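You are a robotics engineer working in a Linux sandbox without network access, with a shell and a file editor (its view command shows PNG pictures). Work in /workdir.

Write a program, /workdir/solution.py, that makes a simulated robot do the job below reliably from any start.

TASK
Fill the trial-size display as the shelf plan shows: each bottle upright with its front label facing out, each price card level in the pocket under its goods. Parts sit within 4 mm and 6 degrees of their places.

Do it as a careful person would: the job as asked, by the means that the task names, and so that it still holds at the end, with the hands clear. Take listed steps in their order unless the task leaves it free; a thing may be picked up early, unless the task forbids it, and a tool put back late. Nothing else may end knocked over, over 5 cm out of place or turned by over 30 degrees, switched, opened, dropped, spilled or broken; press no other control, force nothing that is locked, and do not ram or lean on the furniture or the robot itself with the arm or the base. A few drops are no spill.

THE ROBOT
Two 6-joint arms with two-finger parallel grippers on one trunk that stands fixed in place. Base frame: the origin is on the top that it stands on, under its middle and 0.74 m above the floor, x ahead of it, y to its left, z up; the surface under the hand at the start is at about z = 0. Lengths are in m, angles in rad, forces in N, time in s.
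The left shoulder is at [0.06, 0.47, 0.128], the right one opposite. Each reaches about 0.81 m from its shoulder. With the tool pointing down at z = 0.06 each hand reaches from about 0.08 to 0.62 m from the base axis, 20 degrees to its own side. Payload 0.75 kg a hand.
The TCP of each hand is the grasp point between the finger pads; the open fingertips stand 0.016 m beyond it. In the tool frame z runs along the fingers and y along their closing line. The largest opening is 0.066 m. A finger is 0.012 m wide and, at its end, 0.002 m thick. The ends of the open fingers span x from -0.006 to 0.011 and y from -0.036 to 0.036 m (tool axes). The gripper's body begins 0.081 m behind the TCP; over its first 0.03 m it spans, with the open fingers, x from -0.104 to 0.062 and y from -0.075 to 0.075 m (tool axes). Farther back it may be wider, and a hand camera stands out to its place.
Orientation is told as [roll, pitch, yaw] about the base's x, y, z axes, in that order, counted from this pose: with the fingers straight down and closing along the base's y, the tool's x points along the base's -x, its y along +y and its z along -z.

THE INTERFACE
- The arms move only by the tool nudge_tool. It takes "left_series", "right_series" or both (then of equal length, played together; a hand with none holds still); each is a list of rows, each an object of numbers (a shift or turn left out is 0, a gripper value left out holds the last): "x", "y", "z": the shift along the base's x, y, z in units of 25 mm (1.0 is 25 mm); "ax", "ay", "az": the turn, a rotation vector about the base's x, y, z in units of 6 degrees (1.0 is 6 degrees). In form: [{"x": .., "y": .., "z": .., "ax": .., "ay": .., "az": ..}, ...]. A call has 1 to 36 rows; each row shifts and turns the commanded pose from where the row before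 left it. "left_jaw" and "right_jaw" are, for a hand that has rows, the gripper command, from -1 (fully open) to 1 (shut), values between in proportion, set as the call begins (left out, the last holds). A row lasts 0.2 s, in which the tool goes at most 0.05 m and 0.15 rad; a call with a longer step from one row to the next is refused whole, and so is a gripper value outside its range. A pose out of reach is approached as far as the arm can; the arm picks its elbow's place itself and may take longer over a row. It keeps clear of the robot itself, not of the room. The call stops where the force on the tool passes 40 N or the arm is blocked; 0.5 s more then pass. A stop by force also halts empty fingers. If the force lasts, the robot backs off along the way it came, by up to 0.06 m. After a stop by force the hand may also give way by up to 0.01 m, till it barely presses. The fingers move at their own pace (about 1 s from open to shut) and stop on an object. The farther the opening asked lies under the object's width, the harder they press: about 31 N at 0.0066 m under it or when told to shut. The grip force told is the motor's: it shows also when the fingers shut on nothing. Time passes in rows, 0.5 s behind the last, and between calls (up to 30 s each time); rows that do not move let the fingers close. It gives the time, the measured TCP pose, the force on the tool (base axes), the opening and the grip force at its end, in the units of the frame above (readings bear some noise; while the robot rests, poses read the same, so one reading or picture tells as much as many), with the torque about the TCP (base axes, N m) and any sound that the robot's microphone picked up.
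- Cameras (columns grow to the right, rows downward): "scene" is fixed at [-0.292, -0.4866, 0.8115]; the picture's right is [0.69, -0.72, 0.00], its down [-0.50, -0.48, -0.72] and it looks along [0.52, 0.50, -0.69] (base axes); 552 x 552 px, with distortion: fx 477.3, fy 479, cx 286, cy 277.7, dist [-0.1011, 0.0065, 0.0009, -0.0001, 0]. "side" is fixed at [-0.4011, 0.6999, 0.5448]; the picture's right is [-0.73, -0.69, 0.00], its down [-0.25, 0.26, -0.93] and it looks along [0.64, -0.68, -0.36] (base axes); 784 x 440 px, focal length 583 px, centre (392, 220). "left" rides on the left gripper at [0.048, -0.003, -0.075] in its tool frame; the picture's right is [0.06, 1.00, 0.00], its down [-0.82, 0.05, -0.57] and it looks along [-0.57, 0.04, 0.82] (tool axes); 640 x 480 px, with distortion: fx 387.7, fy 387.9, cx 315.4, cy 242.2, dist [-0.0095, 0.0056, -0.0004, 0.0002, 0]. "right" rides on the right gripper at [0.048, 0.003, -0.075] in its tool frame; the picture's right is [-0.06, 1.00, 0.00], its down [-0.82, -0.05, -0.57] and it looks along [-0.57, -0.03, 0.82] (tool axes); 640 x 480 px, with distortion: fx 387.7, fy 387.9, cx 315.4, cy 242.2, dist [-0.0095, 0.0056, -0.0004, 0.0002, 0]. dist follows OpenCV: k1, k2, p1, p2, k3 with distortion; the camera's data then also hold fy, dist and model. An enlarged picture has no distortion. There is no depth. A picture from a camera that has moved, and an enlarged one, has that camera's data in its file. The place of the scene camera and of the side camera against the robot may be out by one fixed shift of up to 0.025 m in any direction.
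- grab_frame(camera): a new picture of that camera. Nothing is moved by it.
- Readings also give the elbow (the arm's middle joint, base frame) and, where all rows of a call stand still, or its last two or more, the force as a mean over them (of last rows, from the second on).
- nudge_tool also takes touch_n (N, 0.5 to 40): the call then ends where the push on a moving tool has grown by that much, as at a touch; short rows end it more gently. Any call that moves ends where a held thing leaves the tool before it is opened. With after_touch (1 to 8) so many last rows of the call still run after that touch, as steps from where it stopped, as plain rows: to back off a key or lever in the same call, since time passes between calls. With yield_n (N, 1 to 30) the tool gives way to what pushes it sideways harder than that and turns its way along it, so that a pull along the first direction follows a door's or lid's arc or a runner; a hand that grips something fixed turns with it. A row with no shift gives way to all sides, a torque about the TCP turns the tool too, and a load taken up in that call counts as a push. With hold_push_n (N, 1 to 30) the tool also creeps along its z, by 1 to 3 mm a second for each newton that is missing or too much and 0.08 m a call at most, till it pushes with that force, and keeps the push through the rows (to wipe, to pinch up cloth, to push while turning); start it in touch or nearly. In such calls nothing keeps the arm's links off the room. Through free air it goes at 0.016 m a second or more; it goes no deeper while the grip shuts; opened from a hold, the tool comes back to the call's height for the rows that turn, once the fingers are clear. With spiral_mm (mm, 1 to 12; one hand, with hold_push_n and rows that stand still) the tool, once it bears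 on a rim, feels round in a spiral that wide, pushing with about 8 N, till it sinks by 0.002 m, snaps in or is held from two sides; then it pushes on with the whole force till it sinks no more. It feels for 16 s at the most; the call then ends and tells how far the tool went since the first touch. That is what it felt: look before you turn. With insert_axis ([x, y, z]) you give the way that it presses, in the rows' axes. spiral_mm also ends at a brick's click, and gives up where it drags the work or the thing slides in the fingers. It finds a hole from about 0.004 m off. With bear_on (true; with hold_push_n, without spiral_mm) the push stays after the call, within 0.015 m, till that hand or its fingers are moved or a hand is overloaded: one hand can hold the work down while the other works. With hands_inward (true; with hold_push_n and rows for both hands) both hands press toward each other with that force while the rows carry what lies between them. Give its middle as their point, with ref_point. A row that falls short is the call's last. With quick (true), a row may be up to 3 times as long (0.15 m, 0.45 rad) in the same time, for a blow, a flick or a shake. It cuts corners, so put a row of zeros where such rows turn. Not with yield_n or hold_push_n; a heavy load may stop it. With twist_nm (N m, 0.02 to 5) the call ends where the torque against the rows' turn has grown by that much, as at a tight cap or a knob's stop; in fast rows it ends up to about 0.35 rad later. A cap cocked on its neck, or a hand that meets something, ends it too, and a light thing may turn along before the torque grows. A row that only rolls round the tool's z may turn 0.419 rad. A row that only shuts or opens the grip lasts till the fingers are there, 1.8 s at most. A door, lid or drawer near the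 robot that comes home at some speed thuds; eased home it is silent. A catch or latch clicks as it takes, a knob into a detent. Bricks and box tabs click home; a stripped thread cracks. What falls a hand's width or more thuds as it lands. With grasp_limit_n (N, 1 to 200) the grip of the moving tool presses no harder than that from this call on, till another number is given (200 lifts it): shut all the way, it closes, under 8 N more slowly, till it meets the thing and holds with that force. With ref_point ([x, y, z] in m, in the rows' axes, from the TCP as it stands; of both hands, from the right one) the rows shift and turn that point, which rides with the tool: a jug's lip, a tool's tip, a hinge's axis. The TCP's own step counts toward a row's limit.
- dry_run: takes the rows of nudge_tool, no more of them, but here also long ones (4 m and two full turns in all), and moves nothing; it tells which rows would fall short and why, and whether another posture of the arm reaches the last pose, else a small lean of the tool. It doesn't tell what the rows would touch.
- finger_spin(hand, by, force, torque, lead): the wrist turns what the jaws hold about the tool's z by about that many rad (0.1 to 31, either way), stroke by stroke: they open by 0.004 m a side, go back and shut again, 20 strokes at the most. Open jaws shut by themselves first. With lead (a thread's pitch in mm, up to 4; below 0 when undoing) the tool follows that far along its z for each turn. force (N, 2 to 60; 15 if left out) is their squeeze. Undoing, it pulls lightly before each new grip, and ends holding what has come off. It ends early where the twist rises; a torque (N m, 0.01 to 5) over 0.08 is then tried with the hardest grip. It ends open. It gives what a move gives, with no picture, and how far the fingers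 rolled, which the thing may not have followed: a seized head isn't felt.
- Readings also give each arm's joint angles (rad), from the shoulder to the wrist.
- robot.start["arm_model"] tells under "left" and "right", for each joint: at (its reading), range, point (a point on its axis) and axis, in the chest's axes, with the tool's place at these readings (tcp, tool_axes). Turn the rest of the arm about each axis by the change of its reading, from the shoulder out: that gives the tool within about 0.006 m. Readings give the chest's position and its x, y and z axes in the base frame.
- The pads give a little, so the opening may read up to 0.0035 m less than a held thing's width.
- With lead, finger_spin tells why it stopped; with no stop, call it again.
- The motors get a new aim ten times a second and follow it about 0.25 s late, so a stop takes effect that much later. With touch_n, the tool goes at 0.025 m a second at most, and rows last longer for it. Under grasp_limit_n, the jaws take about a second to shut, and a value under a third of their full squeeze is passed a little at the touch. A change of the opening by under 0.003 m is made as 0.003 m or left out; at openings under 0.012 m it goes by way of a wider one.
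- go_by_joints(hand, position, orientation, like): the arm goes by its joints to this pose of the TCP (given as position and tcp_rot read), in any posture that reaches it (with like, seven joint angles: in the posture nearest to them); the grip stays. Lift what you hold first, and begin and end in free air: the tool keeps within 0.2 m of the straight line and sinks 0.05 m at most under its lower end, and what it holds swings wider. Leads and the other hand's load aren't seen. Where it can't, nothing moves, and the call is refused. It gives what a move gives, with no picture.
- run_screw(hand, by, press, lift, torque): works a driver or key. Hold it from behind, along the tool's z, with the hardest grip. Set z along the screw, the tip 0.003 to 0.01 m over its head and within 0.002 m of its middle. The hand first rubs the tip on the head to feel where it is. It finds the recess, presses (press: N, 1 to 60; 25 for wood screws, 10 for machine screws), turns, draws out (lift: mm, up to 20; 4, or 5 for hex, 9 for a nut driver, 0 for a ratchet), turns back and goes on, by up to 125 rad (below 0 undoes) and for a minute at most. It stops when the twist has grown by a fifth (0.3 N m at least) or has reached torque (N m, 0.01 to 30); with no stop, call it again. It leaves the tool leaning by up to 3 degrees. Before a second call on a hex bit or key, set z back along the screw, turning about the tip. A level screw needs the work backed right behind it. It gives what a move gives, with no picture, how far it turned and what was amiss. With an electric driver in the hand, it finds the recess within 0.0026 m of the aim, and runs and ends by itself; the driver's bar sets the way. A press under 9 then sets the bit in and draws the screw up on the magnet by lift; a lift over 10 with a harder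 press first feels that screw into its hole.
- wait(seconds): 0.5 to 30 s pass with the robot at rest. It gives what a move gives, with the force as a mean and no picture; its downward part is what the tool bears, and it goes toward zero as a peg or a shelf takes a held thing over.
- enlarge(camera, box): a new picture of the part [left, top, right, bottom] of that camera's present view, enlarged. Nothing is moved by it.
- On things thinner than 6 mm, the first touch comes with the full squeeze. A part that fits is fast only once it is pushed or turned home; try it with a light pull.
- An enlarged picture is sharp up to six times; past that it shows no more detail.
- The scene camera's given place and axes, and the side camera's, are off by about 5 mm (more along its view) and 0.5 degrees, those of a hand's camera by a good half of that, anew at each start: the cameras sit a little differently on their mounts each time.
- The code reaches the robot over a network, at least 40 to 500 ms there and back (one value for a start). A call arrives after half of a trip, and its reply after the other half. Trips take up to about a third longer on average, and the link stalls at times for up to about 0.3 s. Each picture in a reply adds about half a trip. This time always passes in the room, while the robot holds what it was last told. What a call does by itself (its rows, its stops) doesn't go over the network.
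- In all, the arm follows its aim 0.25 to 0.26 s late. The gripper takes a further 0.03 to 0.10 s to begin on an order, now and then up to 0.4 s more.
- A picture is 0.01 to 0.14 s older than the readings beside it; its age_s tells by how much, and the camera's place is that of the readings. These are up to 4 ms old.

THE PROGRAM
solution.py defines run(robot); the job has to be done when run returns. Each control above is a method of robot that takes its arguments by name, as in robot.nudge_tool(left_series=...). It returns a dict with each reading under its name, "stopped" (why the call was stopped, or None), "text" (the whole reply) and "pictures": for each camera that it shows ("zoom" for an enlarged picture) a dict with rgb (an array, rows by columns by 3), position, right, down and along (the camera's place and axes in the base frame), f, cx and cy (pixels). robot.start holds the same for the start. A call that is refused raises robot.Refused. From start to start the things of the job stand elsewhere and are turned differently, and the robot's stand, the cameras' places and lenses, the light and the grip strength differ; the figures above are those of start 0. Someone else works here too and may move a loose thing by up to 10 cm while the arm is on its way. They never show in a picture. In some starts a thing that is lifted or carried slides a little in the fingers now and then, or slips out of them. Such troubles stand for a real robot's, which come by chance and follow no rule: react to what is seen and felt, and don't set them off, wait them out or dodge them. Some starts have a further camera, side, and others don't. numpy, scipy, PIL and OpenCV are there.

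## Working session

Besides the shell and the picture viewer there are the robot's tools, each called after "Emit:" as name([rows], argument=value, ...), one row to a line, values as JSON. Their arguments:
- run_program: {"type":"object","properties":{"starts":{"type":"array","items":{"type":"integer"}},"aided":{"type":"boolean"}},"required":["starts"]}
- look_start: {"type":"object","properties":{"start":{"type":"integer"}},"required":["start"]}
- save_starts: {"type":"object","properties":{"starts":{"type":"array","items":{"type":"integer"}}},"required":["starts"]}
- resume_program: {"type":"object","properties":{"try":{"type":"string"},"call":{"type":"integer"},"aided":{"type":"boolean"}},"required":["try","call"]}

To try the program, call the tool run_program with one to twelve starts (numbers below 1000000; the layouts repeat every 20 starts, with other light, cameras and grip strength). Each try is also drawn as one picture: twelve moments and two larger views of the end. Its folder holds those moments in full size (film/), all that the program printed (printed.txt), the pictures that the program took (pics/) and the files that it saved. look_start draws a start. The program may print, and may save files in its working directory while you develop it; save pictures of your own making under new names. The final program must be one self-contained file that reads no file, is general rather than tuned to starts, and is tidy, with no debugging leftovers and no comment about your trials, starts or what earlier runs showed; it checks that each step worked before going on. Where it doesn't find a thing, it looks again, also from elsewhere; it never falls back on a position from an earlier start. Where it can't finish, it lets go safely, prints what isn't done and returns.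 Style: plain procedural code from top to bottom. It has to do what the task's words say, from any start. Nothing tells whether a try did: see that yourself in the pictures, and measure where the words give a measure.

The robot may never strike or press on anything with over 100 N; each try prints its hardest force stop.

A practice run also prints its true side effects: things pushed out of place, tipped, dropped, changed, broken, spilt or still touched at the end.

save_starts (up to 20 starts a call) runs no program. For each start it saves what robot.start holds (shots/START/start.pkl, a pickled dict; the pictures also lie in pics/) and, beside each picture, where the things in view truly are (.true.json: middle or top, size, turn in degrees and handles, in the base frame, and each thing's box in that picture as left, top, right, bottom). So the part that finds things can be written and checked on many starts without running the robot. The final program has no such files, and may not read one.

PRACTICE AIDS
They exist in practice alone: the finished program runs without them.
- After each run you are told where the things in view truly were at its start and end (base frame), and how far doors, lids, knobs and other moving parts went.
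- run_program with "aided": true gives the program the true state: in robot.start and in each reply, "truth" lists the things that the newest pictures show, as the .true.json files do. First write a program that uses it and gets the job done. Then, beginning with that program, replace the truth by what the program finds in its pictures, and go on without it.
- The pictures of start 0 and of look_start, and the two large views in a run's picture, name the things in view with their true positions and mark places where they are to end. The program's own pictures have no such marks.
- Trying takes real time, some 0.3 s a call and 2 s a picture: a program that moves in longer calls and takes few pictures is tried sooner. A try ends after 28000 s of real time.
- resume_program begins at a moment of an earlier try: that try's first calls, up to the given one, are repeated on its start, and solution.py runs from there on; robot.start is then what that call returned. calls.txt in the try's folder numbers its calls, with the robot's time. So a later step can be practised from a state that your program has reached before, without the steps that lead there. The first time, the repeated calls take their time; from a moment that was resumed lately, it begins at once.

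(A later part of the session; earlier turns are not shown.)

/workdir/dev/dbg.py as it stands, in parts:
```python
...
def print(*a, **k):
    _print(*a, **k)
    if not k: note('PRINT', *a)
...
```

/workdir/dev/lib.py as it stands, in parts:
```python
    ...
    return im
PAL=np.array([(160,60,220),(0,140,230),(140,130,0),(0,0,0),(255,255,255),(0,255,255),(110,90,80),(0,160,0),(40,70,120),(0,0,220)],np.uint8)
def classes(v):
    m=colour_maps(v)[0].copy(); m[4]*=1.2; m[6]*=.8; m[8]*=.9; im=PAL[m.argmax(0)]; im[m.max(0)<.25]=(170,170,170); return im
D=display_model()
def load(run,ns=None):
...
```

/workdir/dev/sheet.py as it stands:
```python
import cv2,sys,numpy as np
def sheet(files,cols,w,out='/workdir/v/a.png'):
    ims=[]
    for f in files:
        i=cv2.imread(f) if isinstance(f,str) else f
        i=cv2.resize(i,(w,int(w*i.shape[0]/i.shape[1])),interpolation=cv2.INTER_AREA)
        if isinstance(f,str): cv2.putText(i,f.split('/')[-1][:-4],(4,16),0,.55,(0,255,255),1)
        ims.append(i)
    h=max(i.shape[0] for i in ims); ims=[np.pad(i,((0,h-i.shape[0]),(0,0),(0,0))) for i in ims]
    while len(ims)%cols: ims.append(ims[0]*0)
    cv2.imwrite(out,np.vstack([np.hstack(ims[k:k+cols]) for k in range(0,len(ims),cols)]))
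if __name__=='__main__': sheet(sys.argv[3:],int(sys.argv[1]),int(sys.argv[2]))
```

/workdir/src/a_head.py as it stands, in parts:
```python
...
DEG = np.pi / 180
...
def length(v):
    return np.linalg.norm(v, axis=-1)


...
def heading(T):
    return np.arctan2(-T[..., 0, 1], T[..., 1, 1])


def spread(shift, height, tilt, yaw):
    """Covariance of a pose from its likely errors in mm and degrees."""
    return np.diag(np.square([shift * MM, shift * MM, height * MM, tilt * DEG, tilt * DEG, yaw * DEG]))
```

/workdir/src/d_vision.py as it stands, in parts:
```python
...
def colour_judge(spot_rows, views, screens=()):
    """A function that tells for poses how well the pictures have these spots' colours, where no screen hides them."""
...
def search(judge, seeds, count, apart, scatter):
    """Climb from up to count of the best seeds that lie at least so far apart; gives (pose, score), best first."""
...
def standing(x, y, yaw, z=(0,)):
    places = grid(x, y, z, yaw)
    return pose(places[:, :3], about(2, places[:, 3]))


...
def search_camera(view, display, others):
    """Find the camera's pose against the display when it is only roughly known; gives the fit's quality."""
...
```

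Emit:
run_program(starts=[154,160,161,166,168,169,170,172], aided=true)

```text
start 154: the program ran to its end; ended at 1969 s after 1008 calls; force stops 0; side effects: none; picture: runs/025_start154/film.png
truly, at the start (base frame, m): trial floor cleaner bottle middle [0.19, -0.21, 0.073], turned -31.0 degrees; trial floor cleaner bottle middle [0.384, 0.349, 0.073], turned 83.0 degrees; trial floor cleaner price card middle [0.202, 0.034, 0.031], turned -90.0 degrees; trial disinfectant bottle middle [0.11, 0.232, 0.066], turned 98.0 degrees; trial disinfectant bottle middle [0.467, -0.217, 0.066], turned 176.0 degrees; trial disinfectant price card middle [0.202, 0.218, 0.031], turned -90.0 degrees; trial toilet cleaner bottle middle [0.382, -0.198, 0.075], turned 83.0 degrees; trial toilet cleaner bottle middle [0.316, 0.404, 0.075], turned -67.0 degrees; trial toilet cleaner price card middle [0.202, -0.058, 0.031], turned -90.0 degrees; trial bathroom cleaner bottle middle [0.294, -0.202, 0.073], turned 43.0 degrees; trial bathroom cleaner bottle middle [0.47, 0.355, 0.073], turned -105.0 degrees; trial bathroom cleaner price card middle [0.202, 0.126, 0.031], turned -90.0 degrees; shelf plan middle [0.546, 0.079, 0.133], turned -87.0 degrees; lavender tester bottle middle [0.3, -0.355, 0.046], turned -78.0 degrees; sandal tester bottle middle [0.22, -0.355, 0.046], turned -82.0 degrees; lime tester bottle middle [0.38, -0.355, 0.046], turned -110.0 degrees
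truly, at the end (base frame, m): trial floor cleaner bottle middle [0.329, 0.215, 0.115], turned -90.0 degrees; trial floor cleaner bottle middle [0.398, 0.215, 0.145], turned -90.0 degrees; trial floor cleaner price card middle [0.28, 0.215, 0.038], turned -90.0 degrees; trial disinfectant bottle middle [0.398, 0.124, 0.138], turned -90.0 degrees; trial disinfectant bottle middle [0.33, 0.127, 0.108], turned -91.0 degrees; trial disinfectant price card middle [0.281, 0.125, 0.038], turned -90.0 degrees; trial toilet cleaner bottle middle [0.328, 0.036, 0.117], turned -89.0 degrees; trial toilet cleaner bottle middle [0.398, 0.035, 0.147], turned -91.0 degrees; trial toilet cleaner price card middle [0.28, 0.035, 0.038], turned -90.0 degrees; trial bathroom cleaner bottle middle [0.397, -0.055, 0.145], turned -91.0 degrees; trial bathroom cleaner bottle middle [0.497, 0.321, 0.017], turned -110.0 degrees; trial bathroom cleaner price card middle [0.281, -0.054, 0.038], turned -90.0 degrees; tester card middle [0.201, -0.61, 0.033], turned -90.0 degrees; green spray cap middle [0.235, -0.43, 0.013], turned -90.0 degrees; sandal tester bottle middle [0.22, -0.355, 0.046], turned -82.0 degrees; orange spray cap middle [0.295, -0.43, 0.013], turned -90.0 degrees
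pick: the floor cleaner card is not to be seen where it was
Recovering from a mishap with the floor cleaner card.
pick: toppled
Recovering from a mishap with the floor cleaner bottle.
pick: toppled
Recovering from a mishap with the toilet cleaner bottle.
pick: toppled
Recovering from a mishap with the bathroom cleaner bottle.
Not done: the bathroom cleaner bottle in the front row.
mem 426 cpu 224 pics 353 calls 1008 time 1968.1

start 160: the program ran to its end; ended at 2952 s after 1576 calls; force stops 0; side effects: none; picture: runs/025_start160/film.png
truly, at the start (base frame, m): trial floor cleaner bottle middle [0.073, -0.242, 0.073], turned 119.0 degrees; trial floor cleaner bottle middle [0.37, 0.285, 0.073], turned 94.0 degrees; trial floor cleaner price card middle [0.202, -0.066, 0.031], turned -90.0 degrees; trial disinfectant bottle middle [0.191, 0.272, 0.066], turned 12.0 degrees; trial disinfectant bottle middle [0.458, -0.311, 0.066], turned 177.0 degrees; trial disinfectant price card middle [0.202, 0.118, 0.031], turned -90.0 degrees; trial toilet cleaner bottle middle [0.369, -0.335, 0.075], turned -107.0 degrees; trial toilet cleaner bottle middle [0.3, 0.245, 0.075], turned -74.0 degrees; trial toilet cleaner price card middle [0.202, -0.158, 0.031], turned -90.0 degrees; trial bathroom cleaner bottle middle [0.238, -0.175, 0.073], turned 91.0 degrees; trial bathroom cleaner bottle middle [0.471, 0.286, 0.073], turned -152.0 degrees; trial bathroom cleaner price card middle [0.202, 0.026, 0.031], turned -90.0 degrees; lavender tester bottle middle [0.3, -0.455, 0.046], turned -78.0 degrees; sandal tester bottle middle [0.22, -0.455, 0.046], turned -82.0 degrees; lime tester bottle middle [0.38, -0.455, 0.046], turned -110.0 degrees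; orange spray cap middle [0.295, -0.53, 0.013], turned -90.0 degrees
truly, at the end (base frame, m): trial floor cleaner bottle middle [0.398, 0.115, 0.145], turned -90.0 degrees; trial floor cleaner bottle middle [0.54, 0.227, 0.016], turned 89.0 degrees; trial floor cleaner price card middle [0.281, 0.115, 0.038], turned -90.0 degrees; trial disinfectant bottle middle [0.398, 0.024, 0.138], turned -90.0 degrees; trial disinfectant bottle middle [0.328, 0.026, 0.108], turned -90.0 degrees; trial disinfectant price card middle [0.28, 0.026, 0.038], turned -90.0 degrees; trial toilet cleaner bottle middle [0.33, -0.065, 0.117], turned -89.0 degrees; trial toilet cleaner bottle middle [0.399, -0.065, 0.147], turned -90.0 degrees; trial toilet cleaner price card middle [0.28, -0.065, 0.038], turned -90.0 degrees; trial bathroom cleaner bottle middle [0.397, -0.155, 0.145], turned -90.0 degrees; trial bathroom cleaner bottle middle [0.471, 0.288, 0.073], turned -153.0 degrees; trial bathroom cleaner price card middle [0.28, -0.154, 0.038], turned -90.0 degrees; sandal tester bottle middle [0.22, -0.455, 0.046], turned -82.0 degrees; green spray cap middle [0.235, -0.53, 0.013], turned -90.0 degrees; lavender tester bottle middle [0.3, -0.455, 0.046], turned -78.0 degrees; orange spray cap middle [0.295, -0.53, 0.013], turned -90.0 degrees
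pick: toppled
Recovering from a mishap with the bathroom cleaner bottle.
pick: toppled
Recovering from a mishap with the floor cleaner bottle.
pick: the bathroom cleaner bottle is not where it was
Recovering from a mishap with the bathroom cleaner bottle.
pick: the bathroom cleaner bottle is not where it was
Recovering from a mishap with the bathroom cleaner bottle.
pick: the bathroom cleaner bottle is not where it was
Recovering from a mishap with the bathroom cleaner bottle.
pick: the bathroom cleaner bottle is not where it was
Recovering from a mishap with the bathroom cleaner bottle.
pick: the bathroom cleaner bottle is not where it was
Recovering from a mishap with the bathroom cleaner bottle.
pick: the bathroom cleaner bottle is not where it was
Recovering from a mishap with the bathroom cleaner bottle.
pick: the bathroom cleaner bottle is not where it was
Recovering from a mishap with the bathroom cleaner bottle.
pick: the bathroom cleaner bottle is not where it was
Recovering from a mishap with the bathroom cleaner bottle.
pick: the bathroom cleaner bottle is not where it was
Recovering from a mishap with the bathroom cleaner bottle.
pick: the bathroom cleaner bottle is not where it was
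Recovering from a mishap with the bathroom cleaner bottle.
pick: the bathroom cleaner bottle is not where it was
Recovering from a mishap with the bathroom cleaner bottle.
pick: the bathroom cleaner bottle is not where it was
Recovering from a mishap with the bathroom cleaner bottle.
pick: toppled
Recovering from a mishap with the disinfectant bottle.
pick: the left arm stopped: stopped in row 10 (left hand): the held thing left the tool; the commanded pose is now t
Recovering from a mishap with the disinfectant bottle.
Not done: the floor cleaner bottle in the front row.
Not done: the bathroom cleaner bottle in the front row.
mem 442 cpu 444 pics 591 calls 1576 time 2951.9

start 161: the program ran to its end; ended at 2011 s after 1229 calls; force stops 0; side effects: none; picture: runs/025_start161/film.png
truly, at the start (base frame, m): trial floor cleaner bottle middle [0.192, -0.292, 0.073], turned -101.0 degrees; trial floor cleaner bottle middle [0.394, 0.212, 0.073], turned 22.0 degrees; trial floor cleaner price card middle [0.202, -0.066, 0.031], turned -90.0 degrees; trial disinfectant bottle middle [0.108, 0.243, 0.066], turned 17.0 degrees; trial disinfectant bottle middle [0.472, -0.315, 0.066], turned -165.0 degrees; trial disinfectant price card middle [0.202, 0.118, 0.031], turned -90.0 degrees; trial toilet cleaner bottle middle [0.361, -0.278, 0.075], turned -111.0 degrees; trial toilet cleaner bottle middle [0.294, 0.242, 0.075], turned -68.0 degrees; trial toilet cleaner price card middle [0.202, -0.158, 0.031], turned -90.0 degrees; trial bathroom cleaner bottle middle [0.298, -0.292, 0.073], turned 87.0 degrees; trial bathroom cleaner bottle middle [0.55, 0.26, 0.073], turned -98.0 degrees; trial bathroom cleaner price card middle [0.202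, 0.026, 0.031], turned -90.0 degrees; lavender tester bottle middle [0.3, -0.455, 0.046], turned -78.0 degrees; lime tester bottle middle [0.38, -0.455, 0.046], turned -110.0 degrees; sandal tester bottle middle [0.22, -0.455, 0.046], turned -82.0 degrees; orange spray cap middle [0.295, -0.53, 0.013], turned -90.0 degrees
truly, at the end (base frame, m): trial floor cleaner bottle middle [0.329, 0.115, 0.115], turned -90.0 degrees; trial floor cleaner bottle middle [0.398, 0.115, 0.145], turned -90.0 degrees; trial floor cleaner price card middle [0.28, 0.116, 0.038], turned -90.0 degrees; trial disinfectant bottle middle [0.397, 0.025, 0.138], turned -90.0 degrees; trial disinfectant bottle middle [0.329, 0.026, 0.108], turned -90.0 degrees; trial disinfectant price card middle [0.281, 0.026, 0.038], turned -90.0 degrees; trial toilet cleaner bottle middle [0.399, -0.064, 0.147], turned -90.0 degrees; trial toilet cleaner bottle middle [0.33, -0.066, 0.117], turned -90.0 degrees; trial toilet cleaner price card middle [0.281, -0.065, 0.038], turned -90.0 degrees; trial bathroom cleaner bottle middle [0.397, -0.154, 0.145], turned -89.0 degrees; trial bathroom cleaner bottle middle [0.33, -0.154, 0.115], turned -90.0 degrees; trial bathroom cleaner price card middle [0.28, -0.155, 0.038], turned -90.0 degrees; sandal tester bottle middle [0.22, -0.455, 0.046], turned -82.0 degrees; green spray cap middle [0.235, -0.53, 0.013], turned -90.0 degrees; lavender tester bottle middle [0.3, -0.455, 0.046], turned -78.0 degrees; orange spray cap middle [0.295, -0.53, 0.013], turned -90.0 degrees
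pick: toppled
Recovering from a mishap with the disinfectant bottle.
pick: toppled
Recovering from a mishap with the floor cleaner bottle.
pick: toppled
Recovering from a mishap with the toilet cleaner bottle.
mem 369 cpu 143 pics 433 calls 1229 time 2011.1

start 166: the program ran to its end; ended at 2381 s after 1375 calls; force stops 1, the hardest at 45 N; side effects: none; picture: runs/025_start166/film.png
truly, at the start (base frame, m): trial floor cleaner bottle middle [0.14, -0.246, 0.073], turned -41.0 degrees; trial floor cleaner bottle middle [0.389, 0.293, 0.073], turned 52.0 degrees; trial floor cleaner price card middle [0.202, -0.066, 0.031], turned -90.0 degrees; trial disinfectant bottle middle [0.162, 0.272, 0.066], turned -109.0 degrees; trial disinfectant bottle middle [0.432, -0.352, 0.066], turned -133.0 degrees; trial disinfectant price card middle [0.202, 0.118, 0.031], turned -90.0 degrees; trial toilet cleaner bottle middle [0.385, -0.262, 0.075], turned -133.0 degrees; trial toilet cleaner bottle middle [0.3, 0.212, 0.075], turned -102.0 degrees; trial toilet cleaner price card middle [0.202, -0.158, 0.031], turned -90.0 degrees; trial bathroom cleaner bottle middle [0.29, -0.321, 0.073], turned 97.0 degrees; trial bathroom cleaner bottle middle [0.422, 0.21, 0.073], turned -118.0 degrees; trial bathroom cleaner price card middle [0.202, 0.026, 0.031], turned -90.0 degrees; lavender tester bottle middle [0.3, -0.455, 0.046], turned -78.0 degrees; lime tester bottle middle [0.38, -0.455, 0.046], turned -110.0 degrees; sandal tester bottle middle [0.22, -0.455, 0.046], turned -82.0 degrees; orange spray cap middle [0.295, -0.53, 0.013], turned -90.0 degrees
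truly, at the end (base frame, m): trial floor cleaner bottle middle [0.329, 0.116, 0.115], turned -90.0 degrees; trial floor cleaner bottle middle [0.398, 0.114, 0.145], turned -90.0 degrees; trial floor cleaner price card middle [0.281, 0.116, 0.038], turned -90.0 degrees; trial disinfectant bottle middle [0.396, 0.025, 0.138], turned -90.0 degrees; trial disinfectant bottle middle [0.329, 0.027, 0.108], turned -89.0 degrees; trial disinfectant price card middle [0.28, 0.026, 0.038], turned -90.0 degrees; trial toilet cleaner bottle middle [0.331, -0.065, 0.117], turned -90.0 degrees; trial toilet cleaner bottle middle [0.398, -0.065, 0.147], turned -89.0 degrees; trial toilet cleaner price card middle [0.28, -0.065, 0.038], turned -90.0 degrees; trial bathroom cleaner bottle middle [0.398, -0.155, 0.145], turned -90.0 degrees; trial bathroom cleaner bottle middle [0.463, 0.158, 0.017], turned -167.0 degrees; trial bathroom cleaner price card middle [0.281, -0.154, 0.038], turned -90.0 degrees; sandal tester bottle middle [0.22, -0.455, 0.046], turned -82.0 degrees; green spray cap middle [0.235, -0.53, 0.013], turned -90.0 degrees; lavender tester bottle middle [0.3, -0.455, 0.046], turned -78.0 degrees; orange spray cap middle [0.295, -0.53, 0.013], turned -90.0 degrees
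pick: toppled
Recovering from a mishap with the floor cleaner bottle.
pick: toppled
Recovering from a mishap with the disinfectant bottle.
pick: toppled
Recovering from a mishap with the toilet cleaner bottle.
pick: the right arm stopped: stopped in row 6 (right hand): the force on the tool passed its limit at 45 N (the read
Recovering from a mishap with the toilet cleaner bottle.
Not done: the floor cleaner card in its pocket.
Not done: the bathroom cleaner bottle in the front row.
mem 443 cpu 308 pics 506 calls 1375 time 2380.5

start 168: the program ran to its end; ended at 2236 s after 1297 calls; force stops 0; side effects: none; picture: runs/025_start168/film.png
truly, at the start (base frame, m): trial floor cleaner bottle middle [0.195, -0.219, 0.073], turned -56.0 degrees; trial floor cleaner bottle middle [0.385, 0.378, 0.073], turned 62.0 degrees; trial floor cleaner price card middle [0.202, 0.034, 0.031], turned -90.0 degrees; trial disinfectant bottle middle [0.235, 0.371, 0.066], turned 23.0 degrees; trial disinfectant bottle middle [0.515, -0.199, 0.066], turned -128.0 degrees; trial disinfectant price card middle [0.202, 0.218, 0.031], turned -90.0 degrees; trial toilet cleaner bottle middle [0.365, -0.191, 0.075], turned -109.0 degrees; trial toilet cleaner bottle middle [0.31, 0.336, 0.075], turned -70.0 degrees; trial toilet cleaner price card middle [0.202, -0.058, 0.031], turned -90.0 degrees; trial bathroom cleaner bottle middle [0.276, -0.232, 0.073], turned 95.0 degrees; trial bathroom cleaner bottle middle [0.569, 0.342, 0.073], turned -123.0 degrees; trial bathroom cleaner price card middle [0.202, 0.126, 0.031], turned -90.0 degrees; shelf plan middle [0.578, 0.077, 0.133], turned -89.0 degrees; lavender tester bottle middle [0.3, -0.355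, 0.046], turned -78.0 degrees; lime tester bottle middle [0.38, -0.355, 0.046], turned -110.0 degrees; sandal tester bottle middle [0.22, -0.355, 0.046], turned -82.0 degrees
truly, at the end (base frame, m): trial floor cleaner bottle middle [0.329, 0.215, 0.115], turned -90.0 degrees; trial floor cleaner bottle middle [0.398, 0.215, 0.145], turned -90.0 degrees; trial floor cleaner price card middle [0.281, 0.216, 0.038], turned -90.0 degrees; trial disinfectant bottle middle [0.397, 0.124, 0.138], turned -90.0 degrees; trial disinfectant bottle middle [0.329, 0.126, 0.108], turned -91.0 degrees; trial disinfectant price card middle [0.28, 0.124, 0.038], turned -90.0 degrees; trial toilet cleaner bottle middle [0.33, 0.035, 0.117], turned -90.0 degrees; trial toilet cleaner bottle middle [0.397, 0.035, 0.147], turned -89.0 degrees; trial toilet cleaner price card middle [0.28, 0.036, 0.038], turned -91.0 degrees; trial bathroom cleaner bottle middle [0.398, -0.055, 0.145], turned -91.0 degrees; trial bathroom cleaner bottle middle [0.331, -0.054, 0.115], turned -91.0 degrees; trial bathroom cleaner price card middle [0.281, -0.056, 0.038], turned -90.0 degrees; tester card middle [0.201, -0.61, 0.033], turned -90.0 degrees; sandal tester bottle middle [0.22, -0.355, 0.046], turned -82.0 degrees; green spray cap middle [0.235, -0.43, 0.013], turned -90.0 degrees; orange spray cap middle [0.295, -0.43, 0.013], turned -90.0 degrees
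pick: toppled
Recovering from a mishap with the floor cleaner bottle.
pick: the left arm stopped: stopped in row 7 (left hand): the held thing left the tool; the commanded pose is now th
Recovering from a mishap with the disinfectant bottle.
pick: toppled
Recovering from a mishap with the disinfectant bottle.
pick: toppled
Recovering from a mishap with the bathroom cleaner bottle.
mem 369 cpu 164 pics 442 calls 1297 time 2235.7

start 169: the program ran to its end; ended at 34 s after 18 calls; force stops 0; side effects: none; picture: runs/025_start169/film.png
truly, at the start (base frame, m): trial floor cleaner bottle middle [0.153, -0.223, 0.073], turned 18.0 degrees; trial floor cleaner bottle middle [0.372, 0.355, 0.073], turned 72.0 degrees; trial floor cleaner price card middle [0.202, 0.034, 0.031], turned -90.0 degrees; trial disinfectant bottle middle [0.214, 0.391, 0.066], turned 106.0 degrees; trial disinfectant bottle middle [0.499, -0.22, 0.066], turned -163.0 degrees; trial disinfectant price card middle [0.202, 0.218, 0.031], turned -90.0 degrees; trial toilet cleaner bottle middle [0.367, -0.165, 0.075], turned -86.0 degrees; trial toilet cleaner bottle middle [0.302, 0.413, 0.075], turned 80.0 degrees; trial toilet cleaner price card middle [0.202, -0.058, 0.031], turned -90.0 degrees; trial bathroom cleaner bottle middle [0.306, -0.199, 0.073], turned 114.0 degrees; trial bathroom cleaner bottle middle [0.529, 0.373, 0.073], turned -114.0 degrees; trial bathroom cleaner price card middle [0.202, 0.126, 0.031], turned -90.0 degrees; lavender tester bottle middle [0.3, -0.355, 0.046], turned -78.0 degrees; lime tester bottle middle [0.38, -0.355, 0.046], turned -110.0 degrees; sandal tester bottle middle [0.22, -0.355, 0.046], turned -82.0 degrees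; shelf plan middle [0.56, 0.082, 0.133], turned -97.0 degrees
truly, at the end (base frame, m): trial floor cleaner bottle middle [0.153, -0.223, 0.073], turned 18.0 degrees; trial floor cleaner bottle middle [0.372, 0.355, 0.073], turned 72.0 degrees; trial floor cleaner price card middle [0.202, 0.034, 0.031], turned -90.0 degrees; trial disinfectant bottle middle [0.214, 0.391, 0.066], turned 106.0 degrees; trial disinfectant bottle middle [0.499, -0.22, 0.066], turned -163.0 degrees; trial disinfectant price card middle [0.202, 0.218, 0.031], turned -90.0 degrees; trial toilet cleaner bottle middle [0.367, -0.165, 0.075], turned -86.0 degrees; trial toilet cleaner bottle middle [0.302, 0.413, 0.075], turned 80.0 degrees; trial toilet cleaner price card middle [0.202, -0.058, 0.031], turned -90.0 degrees; trial bathroom cleaner bottle middle [0.306, -0.199, 0.073], turned 114.0 degrees; trial bathroom cleaner bottle middle [0.529, 0.373, 0.073], turned -114.0 degrees; trial bathroom cleaner price card middle [0.202, 0.126, 0.031], turned -90.0 degrees; tester card middle [0.201, -0.61, 0.033], turned -90.0 degrees; green spray cap middle [0.235, -0.43, 0.013], turned -90.0 degrees; sandal tester bottle middle [0.22, -0.355, 0.046], turned -82.0 degrees; orange spray cap middle [0.295, -0.43, 0.013], turned -90.0 degrees
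prepare: the left arm cannot get there
Not done: nothing was put into the display.
mem 227 cpu 1 pics 9 calls 18 time 32.5

start 170: the program ran to its end; ended at 2590 s after 1540 calls; force stops 2, the hardest at 42 N; side effects: none; picture: runs/025_start170/film.png
truly, at the start (base frame, m): trial floor cleaner bottle middle [0.19, -0.169, 0.073], turned 58.0 degrees; trial floor cleaner bottle middle [0.402, 0.398, 0.073], turned 93.0 degrees; trial floor cleaner price card middle [0.202, 0.034, 0.031], turned -90.0 degrees; trial disinfectant bottle middle [0.159, 0.329, 0.066], turned 59.0 degrees; trial disinfectant bottle middle [0.457, -0.25, 0.066], turned 61.0 degrees; trial disinfectant price card middle [0.202, 0.218, 0.031], turned -90.0 degrees; trial toilet cleaner bottle middle [0.363, -0.159, 0.075], turned 84.0 degrees; trial toilet cleaner bottle middle [0.294, 0.376, 0.075], turned -120.0 degrees; trial toilet cleaner price card middle [0.202, -0.058, 0.031], turned -90.0 degrees; trial bathroom cleaner bottle middle [0.285, -0.192, 0.073], turned 98.0 degrees; trial bathroom cleaner bottle middle [0.475, 0.348, 0.073], turned -153.0 degrees; trial bathroom cleaner price card middle [0.202, 0.126, 0.031], turned -90.0 degrees; shelf plan middle [0.552, 0.07, 0.133], turned -91.0 degrees; lavender tester bottle middle [0.3, -0.355, 0.046], turned -78.0 degrees; lime tester bottle middle [0.38, -0.355, 0.046], turned -110.0 degrees; sandal tester bottle middle [0.22, -0.355, 0.046], turned -82.0 degrees
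truly, at the end (base frame, m): trial floor cleaner bottle middle [0.33, 0.215, 0.115], turned -90.0 degrees; trial floor cleaner bottle middle [0.398, 0.214, 0.145], turned -91.0 degrees; trial floor cleaner price card middle [0.281, 0.215, 0.038], turned -90.0 degrees; trial disinfectant bottle middle [0.328, 0.124, 0.108], turned -91.0 degrees; trial disinfectant bottle middle [0.398, 0.124, 0.138], turned -90.0 degrees; trial disinfectant price card middle [0.28, 0.124, 0.038], turned -90.0 degrees; trial toilet cleaner bottle middle [0.477, -0.18, 0.017], turned 92.0 degrees; trial toilet cleaner bottle middle [0.398, 0.035, 0.147], turned -90.0 degrees; trial toilet cleaner price card middle [0.281, 0.035, 0.038], turned -90.0 degrees; trial bathroom cleaner bottle middle [0.397, -0.055, 0.145], turned -90.0 degrees; trial bathroom cleaner bottle middle [0.329, -0.057, 0.115], turned -91.0 degrees; trial bathroom cleaner price card middle [0.28, -0.054, 0.038], turned -90.0 degrees; tester card middle [0.201, -0.61, 0.033], turned -90.0 degrees; sandal tester bottle middle [0.22, -0.355, 0.046], turned -82.0 degrees; green spray cap middle [0.235, -0.43, 0.013], turned -90.0 degrees; orange spray cap middle [0.295, -0.43, 0.013], turned -90.0 degrees
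pick: toppled
Recovering from a mishap with the disinfectant bottle.
pick: toppled
Recovering from a mishap with the toilet cleaner bottle.
pick: the left arm stopped: out of reach
Recovering from a mishap with the toilet cleaner bottle.
pick: the left arm stopped: out of reach
Recovering from a mishap with the toilet cleaner bottle.
pick: the left arm stopped: out of reach
Recovering from a mishap with the toilet cleaner bottle.
pick: the left arm stopped: out of reach
Recovering from a mishap with the toilet cleaner bottle.
pick: the left arm stopped: out of reach
Recovering from a mishap with the toilet cleaner bottle.
pick: toppled
Recovering from a mishap with the bathroom cleaner bottle.
shove: the right arm stopped: stopped in row 5 (right hand): the force on the tool passed its limit at 42 N (the read
Recovering from a mishap with the toilet cleaner bottle.
shove: the toilet cleaner bottle is not to be seen where it was
Recovering from a mishap with the toilet cleaner bottle.
shove: the right arm stopped: stopped in row 6 (right hand): the force on the tool passed its limit at 40 N (the read
Recovering from a mishap with the toilet cleaner bottle.
Not done: the toilet cleaner bottle in the front row.
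mem 421 cpu 262 pics 569 calls 1540 time 2589.9

start 172: the program ran to its end; ended at 2081 s after 1312 calls; force stops 0; side effects: none; picture: runs/025_start172/film.png
truly, at the start (base frame, m): trial floor cleaner bottle middle [0.094, -0.131, 0.073], turned -29.0 degrees; trial floor cleaner bottle middle [0.368, 0.311, 0.073], turned 59.0 degrees; trial floor cleaner price card middle [0.202, 0.034, 0.031], turned -90.0 degrees; trial disinfectant bottle middle [0.128, 0.221, 0.066], turned -127.0 degrees; trial disinfectant bottle middle [0.529, -0.19, 0.066], turned -158.0 degrees; trial disinfectant price card middle [0.202, 0.218, 0.031], turned -90.0 degrees; trial toilet cleaner bottle middle [0.357, -0.236, 0.075], turned -100.0 degrees; trial toilet cleaner bottle middle [0.295, 0.336, 0.075], turned -95.0 degrees; trial toilet cleaner price card middle [0.202, -0.058, 0.031], turned -90.0 degrees; trial bathroom cleaner bottle middle [0.248, -0.087, 0.073], turned 104.0 degrees; trial bathroom cleaner bottle middle [0.448, 0.381, 0.073], turned -139.0 degrees; trial bathroom cleaner price card middle [0.202, 0.126, 0.031], turned -90.0 degrees; lavender tester bottle middle [0.3, -0.355, 0.046], turned -78.0 degrees; lime tester bottle middle [0.38, -0.355, 0.046], turned -110.0 degrees; sandal tester bottle middle [0.22, -0.355, 0.046], turned -82.0 degrees; orange spray cap middle [0.295, -0.43, 0.013], turned -90.0 degrees
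truly, at the end (base frame, m): trial floor cleaner bottle middle [0.328, 0.215, 0.115], turned -90.0 degrees; trial floor cleaner bottle middle [0.397, 0.215, 0.145], turned -90.0 degrees; trial floor cleaner price card middle [0.281, 0.214, 0.038], turned -90.0 degrees; trial disinfectant bottle middle [0.397, 0.123, 0.138], turned -91.0 degrees; trial disinfectant bottle middle [0.329, 0.127, 0.108], turned -90.0 degrees; trial disinfectant price card middle [0.28, 0.125, 0.038], turned -90.0 degrees; trial toilet cleaner bottle middle [0.329, 0.035, 0.117], turned -90.0 degrees; trial toilet cleaner bottle middle [0.397, 0.034, 0.147], turned -91.0 degrees; trial toilet cleaner price card middle [0.28, 0.034, 0.038], turned -90.0 degrees; trial bathroom cleaner bottle middle [0.396, -0.054, 0.145], turned -90.0 degrees; trial bathroom cleaner bottle middle [0.329, -0.055, 0.115], turned -90.0 degrees; trial bathroom cleaner price card middle [0.281, -0.056, 0.038], turned -90.0 degrees; tester card middle [0.201, -0.61, 0.033], turned -90.0 degrees; green spray cap middle [0.235, -0.43, 0.013], turned -90.0 degrees; sandal tester bottle middle [0.22, -0.355, 0.046], turned -82.0 degrees; orange spray cap middle [0.295, -0.43, 0.013], turned -90.0 degrees
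pick: toppled
Recovering from a mishap with the toilet cleaner bottle.
pick: toppled
Recovering from a mishap with the disinfectant bottle.
pick: toppled
Recovering from a mishap with the bathroom cleaner bottle.
mem 394 cpu 196 pics 471 calls 1312 time 2081.1
```

```bash
cd /workdir; cat runs/025_start169/log.txt | cut -c1-200 | head; cd dev; cat > f1.py <<'E'
from lib import *
run='025_start169'
L=pickle.load(open(f'/workdir/runs/{run}/log.pkl','rb')); V=load(run,range(1,6))
for d in L: print(d['n'],d['name'],d['display'][:2,3],heading(d['display'])/DEG)
views=[V[n] for n in range(1,5)]
seeds = standing(np.arange(.15, .6, .02), np.arange(-.4, .4, .02), np.arange(-30, 31, 6) * DEG)
for T,s in search(colour_judge(D.spots, views), seeds, 5, .06, spread(12, 0, 0, 3)): print(T[:2,3],heading(T)/DEG,s)
ims=[cv2.resize(v.rgb[...,::-1],(480,360)) for v in views]+[cv2.resize(classes(v),(480,360)) for v in views]
cv2.imwrite('/workdir/v/a.png',cv2.vconcat([cv2.hconcat(ims[:4]),cv2.hconcat(ims[4:])]))
E
sed -i 's/(0,0,220)\],np.uint8)/(0,0,220),(0,0,0)],np.uint8)/; s/m\[8\]\*=.9;/m[8]*=.9; m[10]=-1;/' lib.py; python3 f1.py
```

```text
23 PRINT prepare: the left arm cannot get there
29 PRINT Not done: nothing was put into the display.
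32 PRINT mem 227 cpu 1 pics 9 calls 18 time 32.5
1 scene [0. 0.] -0.0
2 right [0. 0.] -0.0
3 left [0. 0.] -0.0
4 side [0. 0.] -0.0
5 left [ 0.51 -0.38] 15.627095426381867
6 scene [ 0.51 -0.38] 15.627095426381867
7 right [ 0.51 -0.38] 15.627095426381867
8 left [ 0.51 -0.38] 15.627095426381867
9 side [ 0.51 -0.38] 15.627095426381867
[ 0.51 -0.38] 16.17036862399414 0.2992821221601867
[0.36 0.06] 8.116557819050653 0.2561548528531972
[0.37 0.06] 7.742205697966621 0.25192726796388465
[ 0.38 -0.1 ] 18.045404266312584 0.245190247822766
[ 0.4  -0.18] 18.24121733232093 0.21596281299108483
```

View /workdir/v/a.png

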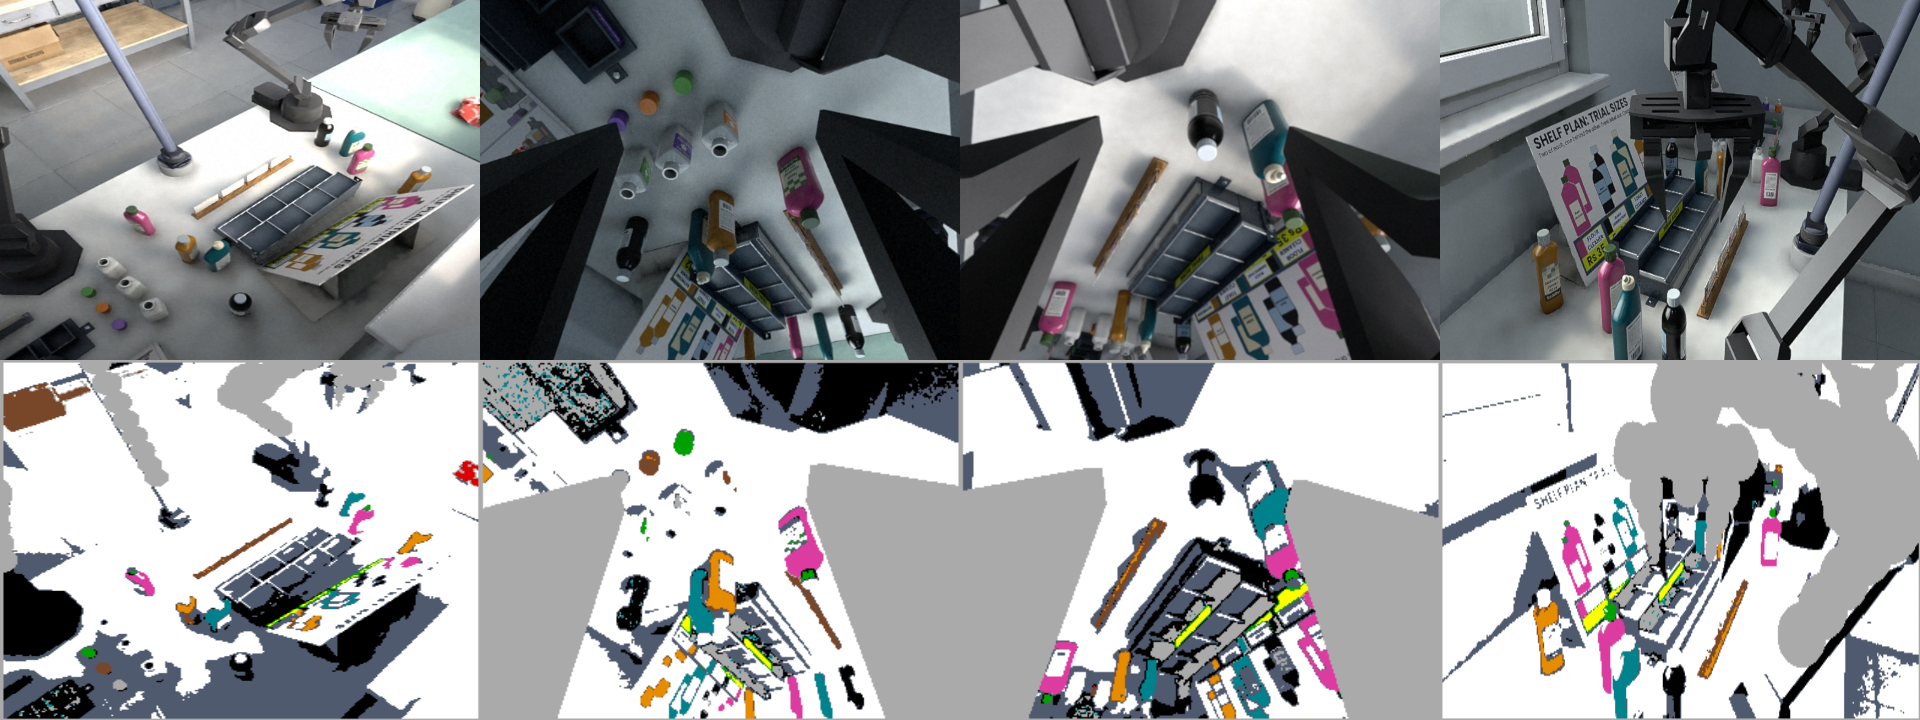

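```bash
cd /workdir/dev; cat > f2.py <<'E'
from lib import *
import time
seeds = standing(np.arange(.15, .6, .02), np.arange(-.4, .4, .02), np.arange(-30, 31, 6) * DEG)
for run in sys.argv[1:]:
    L=pickle.load(open(f'/workdir/runs/{run}/log.pkl','rb')); n=4 if any(d['name']=='side' for d in L[:4]) else 3
    views=list(load(run,range(1,n+1)).values()); true=L[-1]['display'][:2,3] if '169' not in run else np.array([.355,.08])
    J=colour_judge(D.spots, views); out=[]; t=time.time()
    for T,s in search(lambda p,r:J(p,True), seeds, 5, .06, spread(12, 0, 0, 3)):
        e=length(T[:2,3]-true)
        k=[search_camera(Record(**vars(v)),Record(model=D,T=T),[]) for v in views] if len(out)<2 or e<.04 else []
        out.append('%.2f e%.0f %s'%(s,e*1e3,' '.join('%.0f'%(100*a) for a in k)))
    print(run[-3:],' | '.join(out),'%.0fs'%(time.time()-t),flush=True)
E
cd ../runs; A=$(ls -d 025_* 024_* 021_* 022_start134 022_start135 022_start147); cd ../dev; (python3 f2.py $(echo "$A" | head -13) > /tmp/o1 2>&1 & python3 f2.py $(echo "$A" | tail -n +14) > /tmp/o2 2>&1; wait); cat /tmp/o1 /tmp/o2
```

```text
121 0.42 e16 59 46 49 52 | 0.42 e16 59 46 49 52 | 0.40 e4 59 46 49 52 | 0.30 e103  | 0.27 e176  6s
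124 0.48 e22 54 57 52 57 | 0.48 e22 54 57 52 57 | 0.48 e20 54 57 52 57 | 0.40 e5 54 57 52 57 | 0.37 e72  7s
126 0.43 e9 54 56 48 41 | 0.43 e9 54 56 48 43 | 0.42 e20 54 56 48 45 | 0.37 e47  | 0.34 e21 54 56 48 23 7s
128 0.43 e18 69 56 54 57 | 0.42 e15 69 56 54 57 | 0.42 e18 69 56 54 57 | 0.25 e154  | 0.22 e119  6s
129 0.31 e6 68 50 60 55 | 0.28 e43 68 50 60 34 | 0.27 e43  | 0.27 e43  | 0.24 e99  4s
130 0.38 e9 59 55 62 60 | 0.38 e11 59 55 62 60 | 0.37 e11 59 55 62 60 | 0.37 e10 59 55 62 60 | 0.36 e10 59 55 62 60 9s
131 0.32 e18 41 53 59 59 | 0.32 e16 44 53 59 58 | 0.32 e13 36 53 59 59 | 0.24 e162  | 0.22 e155  5s
133 0.39 e10 53 49 55 59 | 0.39 e10 53 49 55 59 | 0.39 e10 53 49 55 59 | 0.31 e63  | 0.19 e245  5s
134 0.46 e7 62 45 57 54 | 0.46 e8 62 45 57 54 | 0.44 e10 62 45 57 54 | 0.33 e60  | 0.25 e164  5s
135 0.33 e8 72 52 60 56 | 0.32 e10 72 52 60 55 | 0.32 e58  | 0.27 e177  | 0.27 e467  4s
147 0.39 e14 64 52 59 55 | 0.38 e9 64 52 59 24 | 0.37 e4 64 52 59 27 | 0.28 e104  | 0.28 e12 64 52 59 50 7s
136 0.38 e22 58 62 53 52 | 0.38 e22 58 62 53 52 | 0.37 e13 58 62 53 52 | 0.28 e130  | 0.27 e130  5s
138 0.47 e0 67 52 59 54 | 0.47 e1 67 52 59 54 | 0.47 e1 67 52 59 54 | 0.33 e58  | 0.26 e86  6s
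142 0.36 e50 57 62 52 57 | 0.36 e50 57 62 52 57 | 0.35 e18 57 62 52 55 | 0.35 e24 57 62 52 57 | 0.26 e168  7s
143 0.51 e5 48 49 50 59 | 0.51 e1 48 49 50 59 | 0.49 e5 48 49 50 59 | 0.35 e45  | 0.28 e162  5s
145 0.33 e8 55 49 61 62 | 0.32 e37 53 49 61 62 | 0.32 e16 53 49 61 62 | 0.26 e111  | 0.22 e184  5s
151 0.31 e13 61 56 52 39 | 0.31 e17 61 56 52 32 | 0.31 e30 61 56 52 45 | 0.23 e153  | 0.23 e150  5s
154 0.43 e14 61 51 53 50 | 0.43 e14 61 51 53 50 | 0.42 e13 61 51 53 50 | 0.33 e70  | 0.31 e69  5s
157 0.38 e683 4 7 19 15 | 0.37 e28 55 50 52 54 | 0.36 e31 55 50 52 54 | 0.33 e46  | 0.23 e122  5s
154 0.44 e15 61 52 53 50 | 0.43 e15 61 52 53 50 | 0.43 e13 61 52 53 50 | 0.34 e70  | 0.29 e88  5s
160 0.45 e14 66 60 48 57 | 0.45 e16 66 60 48 57 | 0.30 e173  | 0.29 e166  | 0.27 e145  4s
161 0.36 e19 68 59 53 58 | 0.36 e17 68 59 53 58 | 0.33 e46  | 0.28 e114  | 0.25 e158  4s
166 0.37 e14 70 45 52 48 | 0.32 e41 70 45 52 53 | 0.26 e92  | 0.25 e99  | 0.25 e190  4s
168 0.53 e16 59 43 65 55 | 0.52 e17 59 43 65 55 | 0.52 e15 59 43 65 55 | 0.48 e18 59 43 65 55 | 0.23 e141  6s
169 0.36 e25 57 52 52 54 | 0.35 e25 57 52 52 53 | 0.33 e488  | 0.32 e183  | 0.30 e187  4s
170 0.35 e13 61 55 57 56 | 0.34 e13 61 55 57 56 | 0.30 e27 61 55 57 56 | 0.26 e59  | 0.26 e85  5s
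172 0.49 e11 55 52 57 55 | 0.49 e12 55 52 57 56 | 0.47 e3 55 52 57 55 | 0.47 e20 55 52 57 55 | 0.24 e135  7s
```

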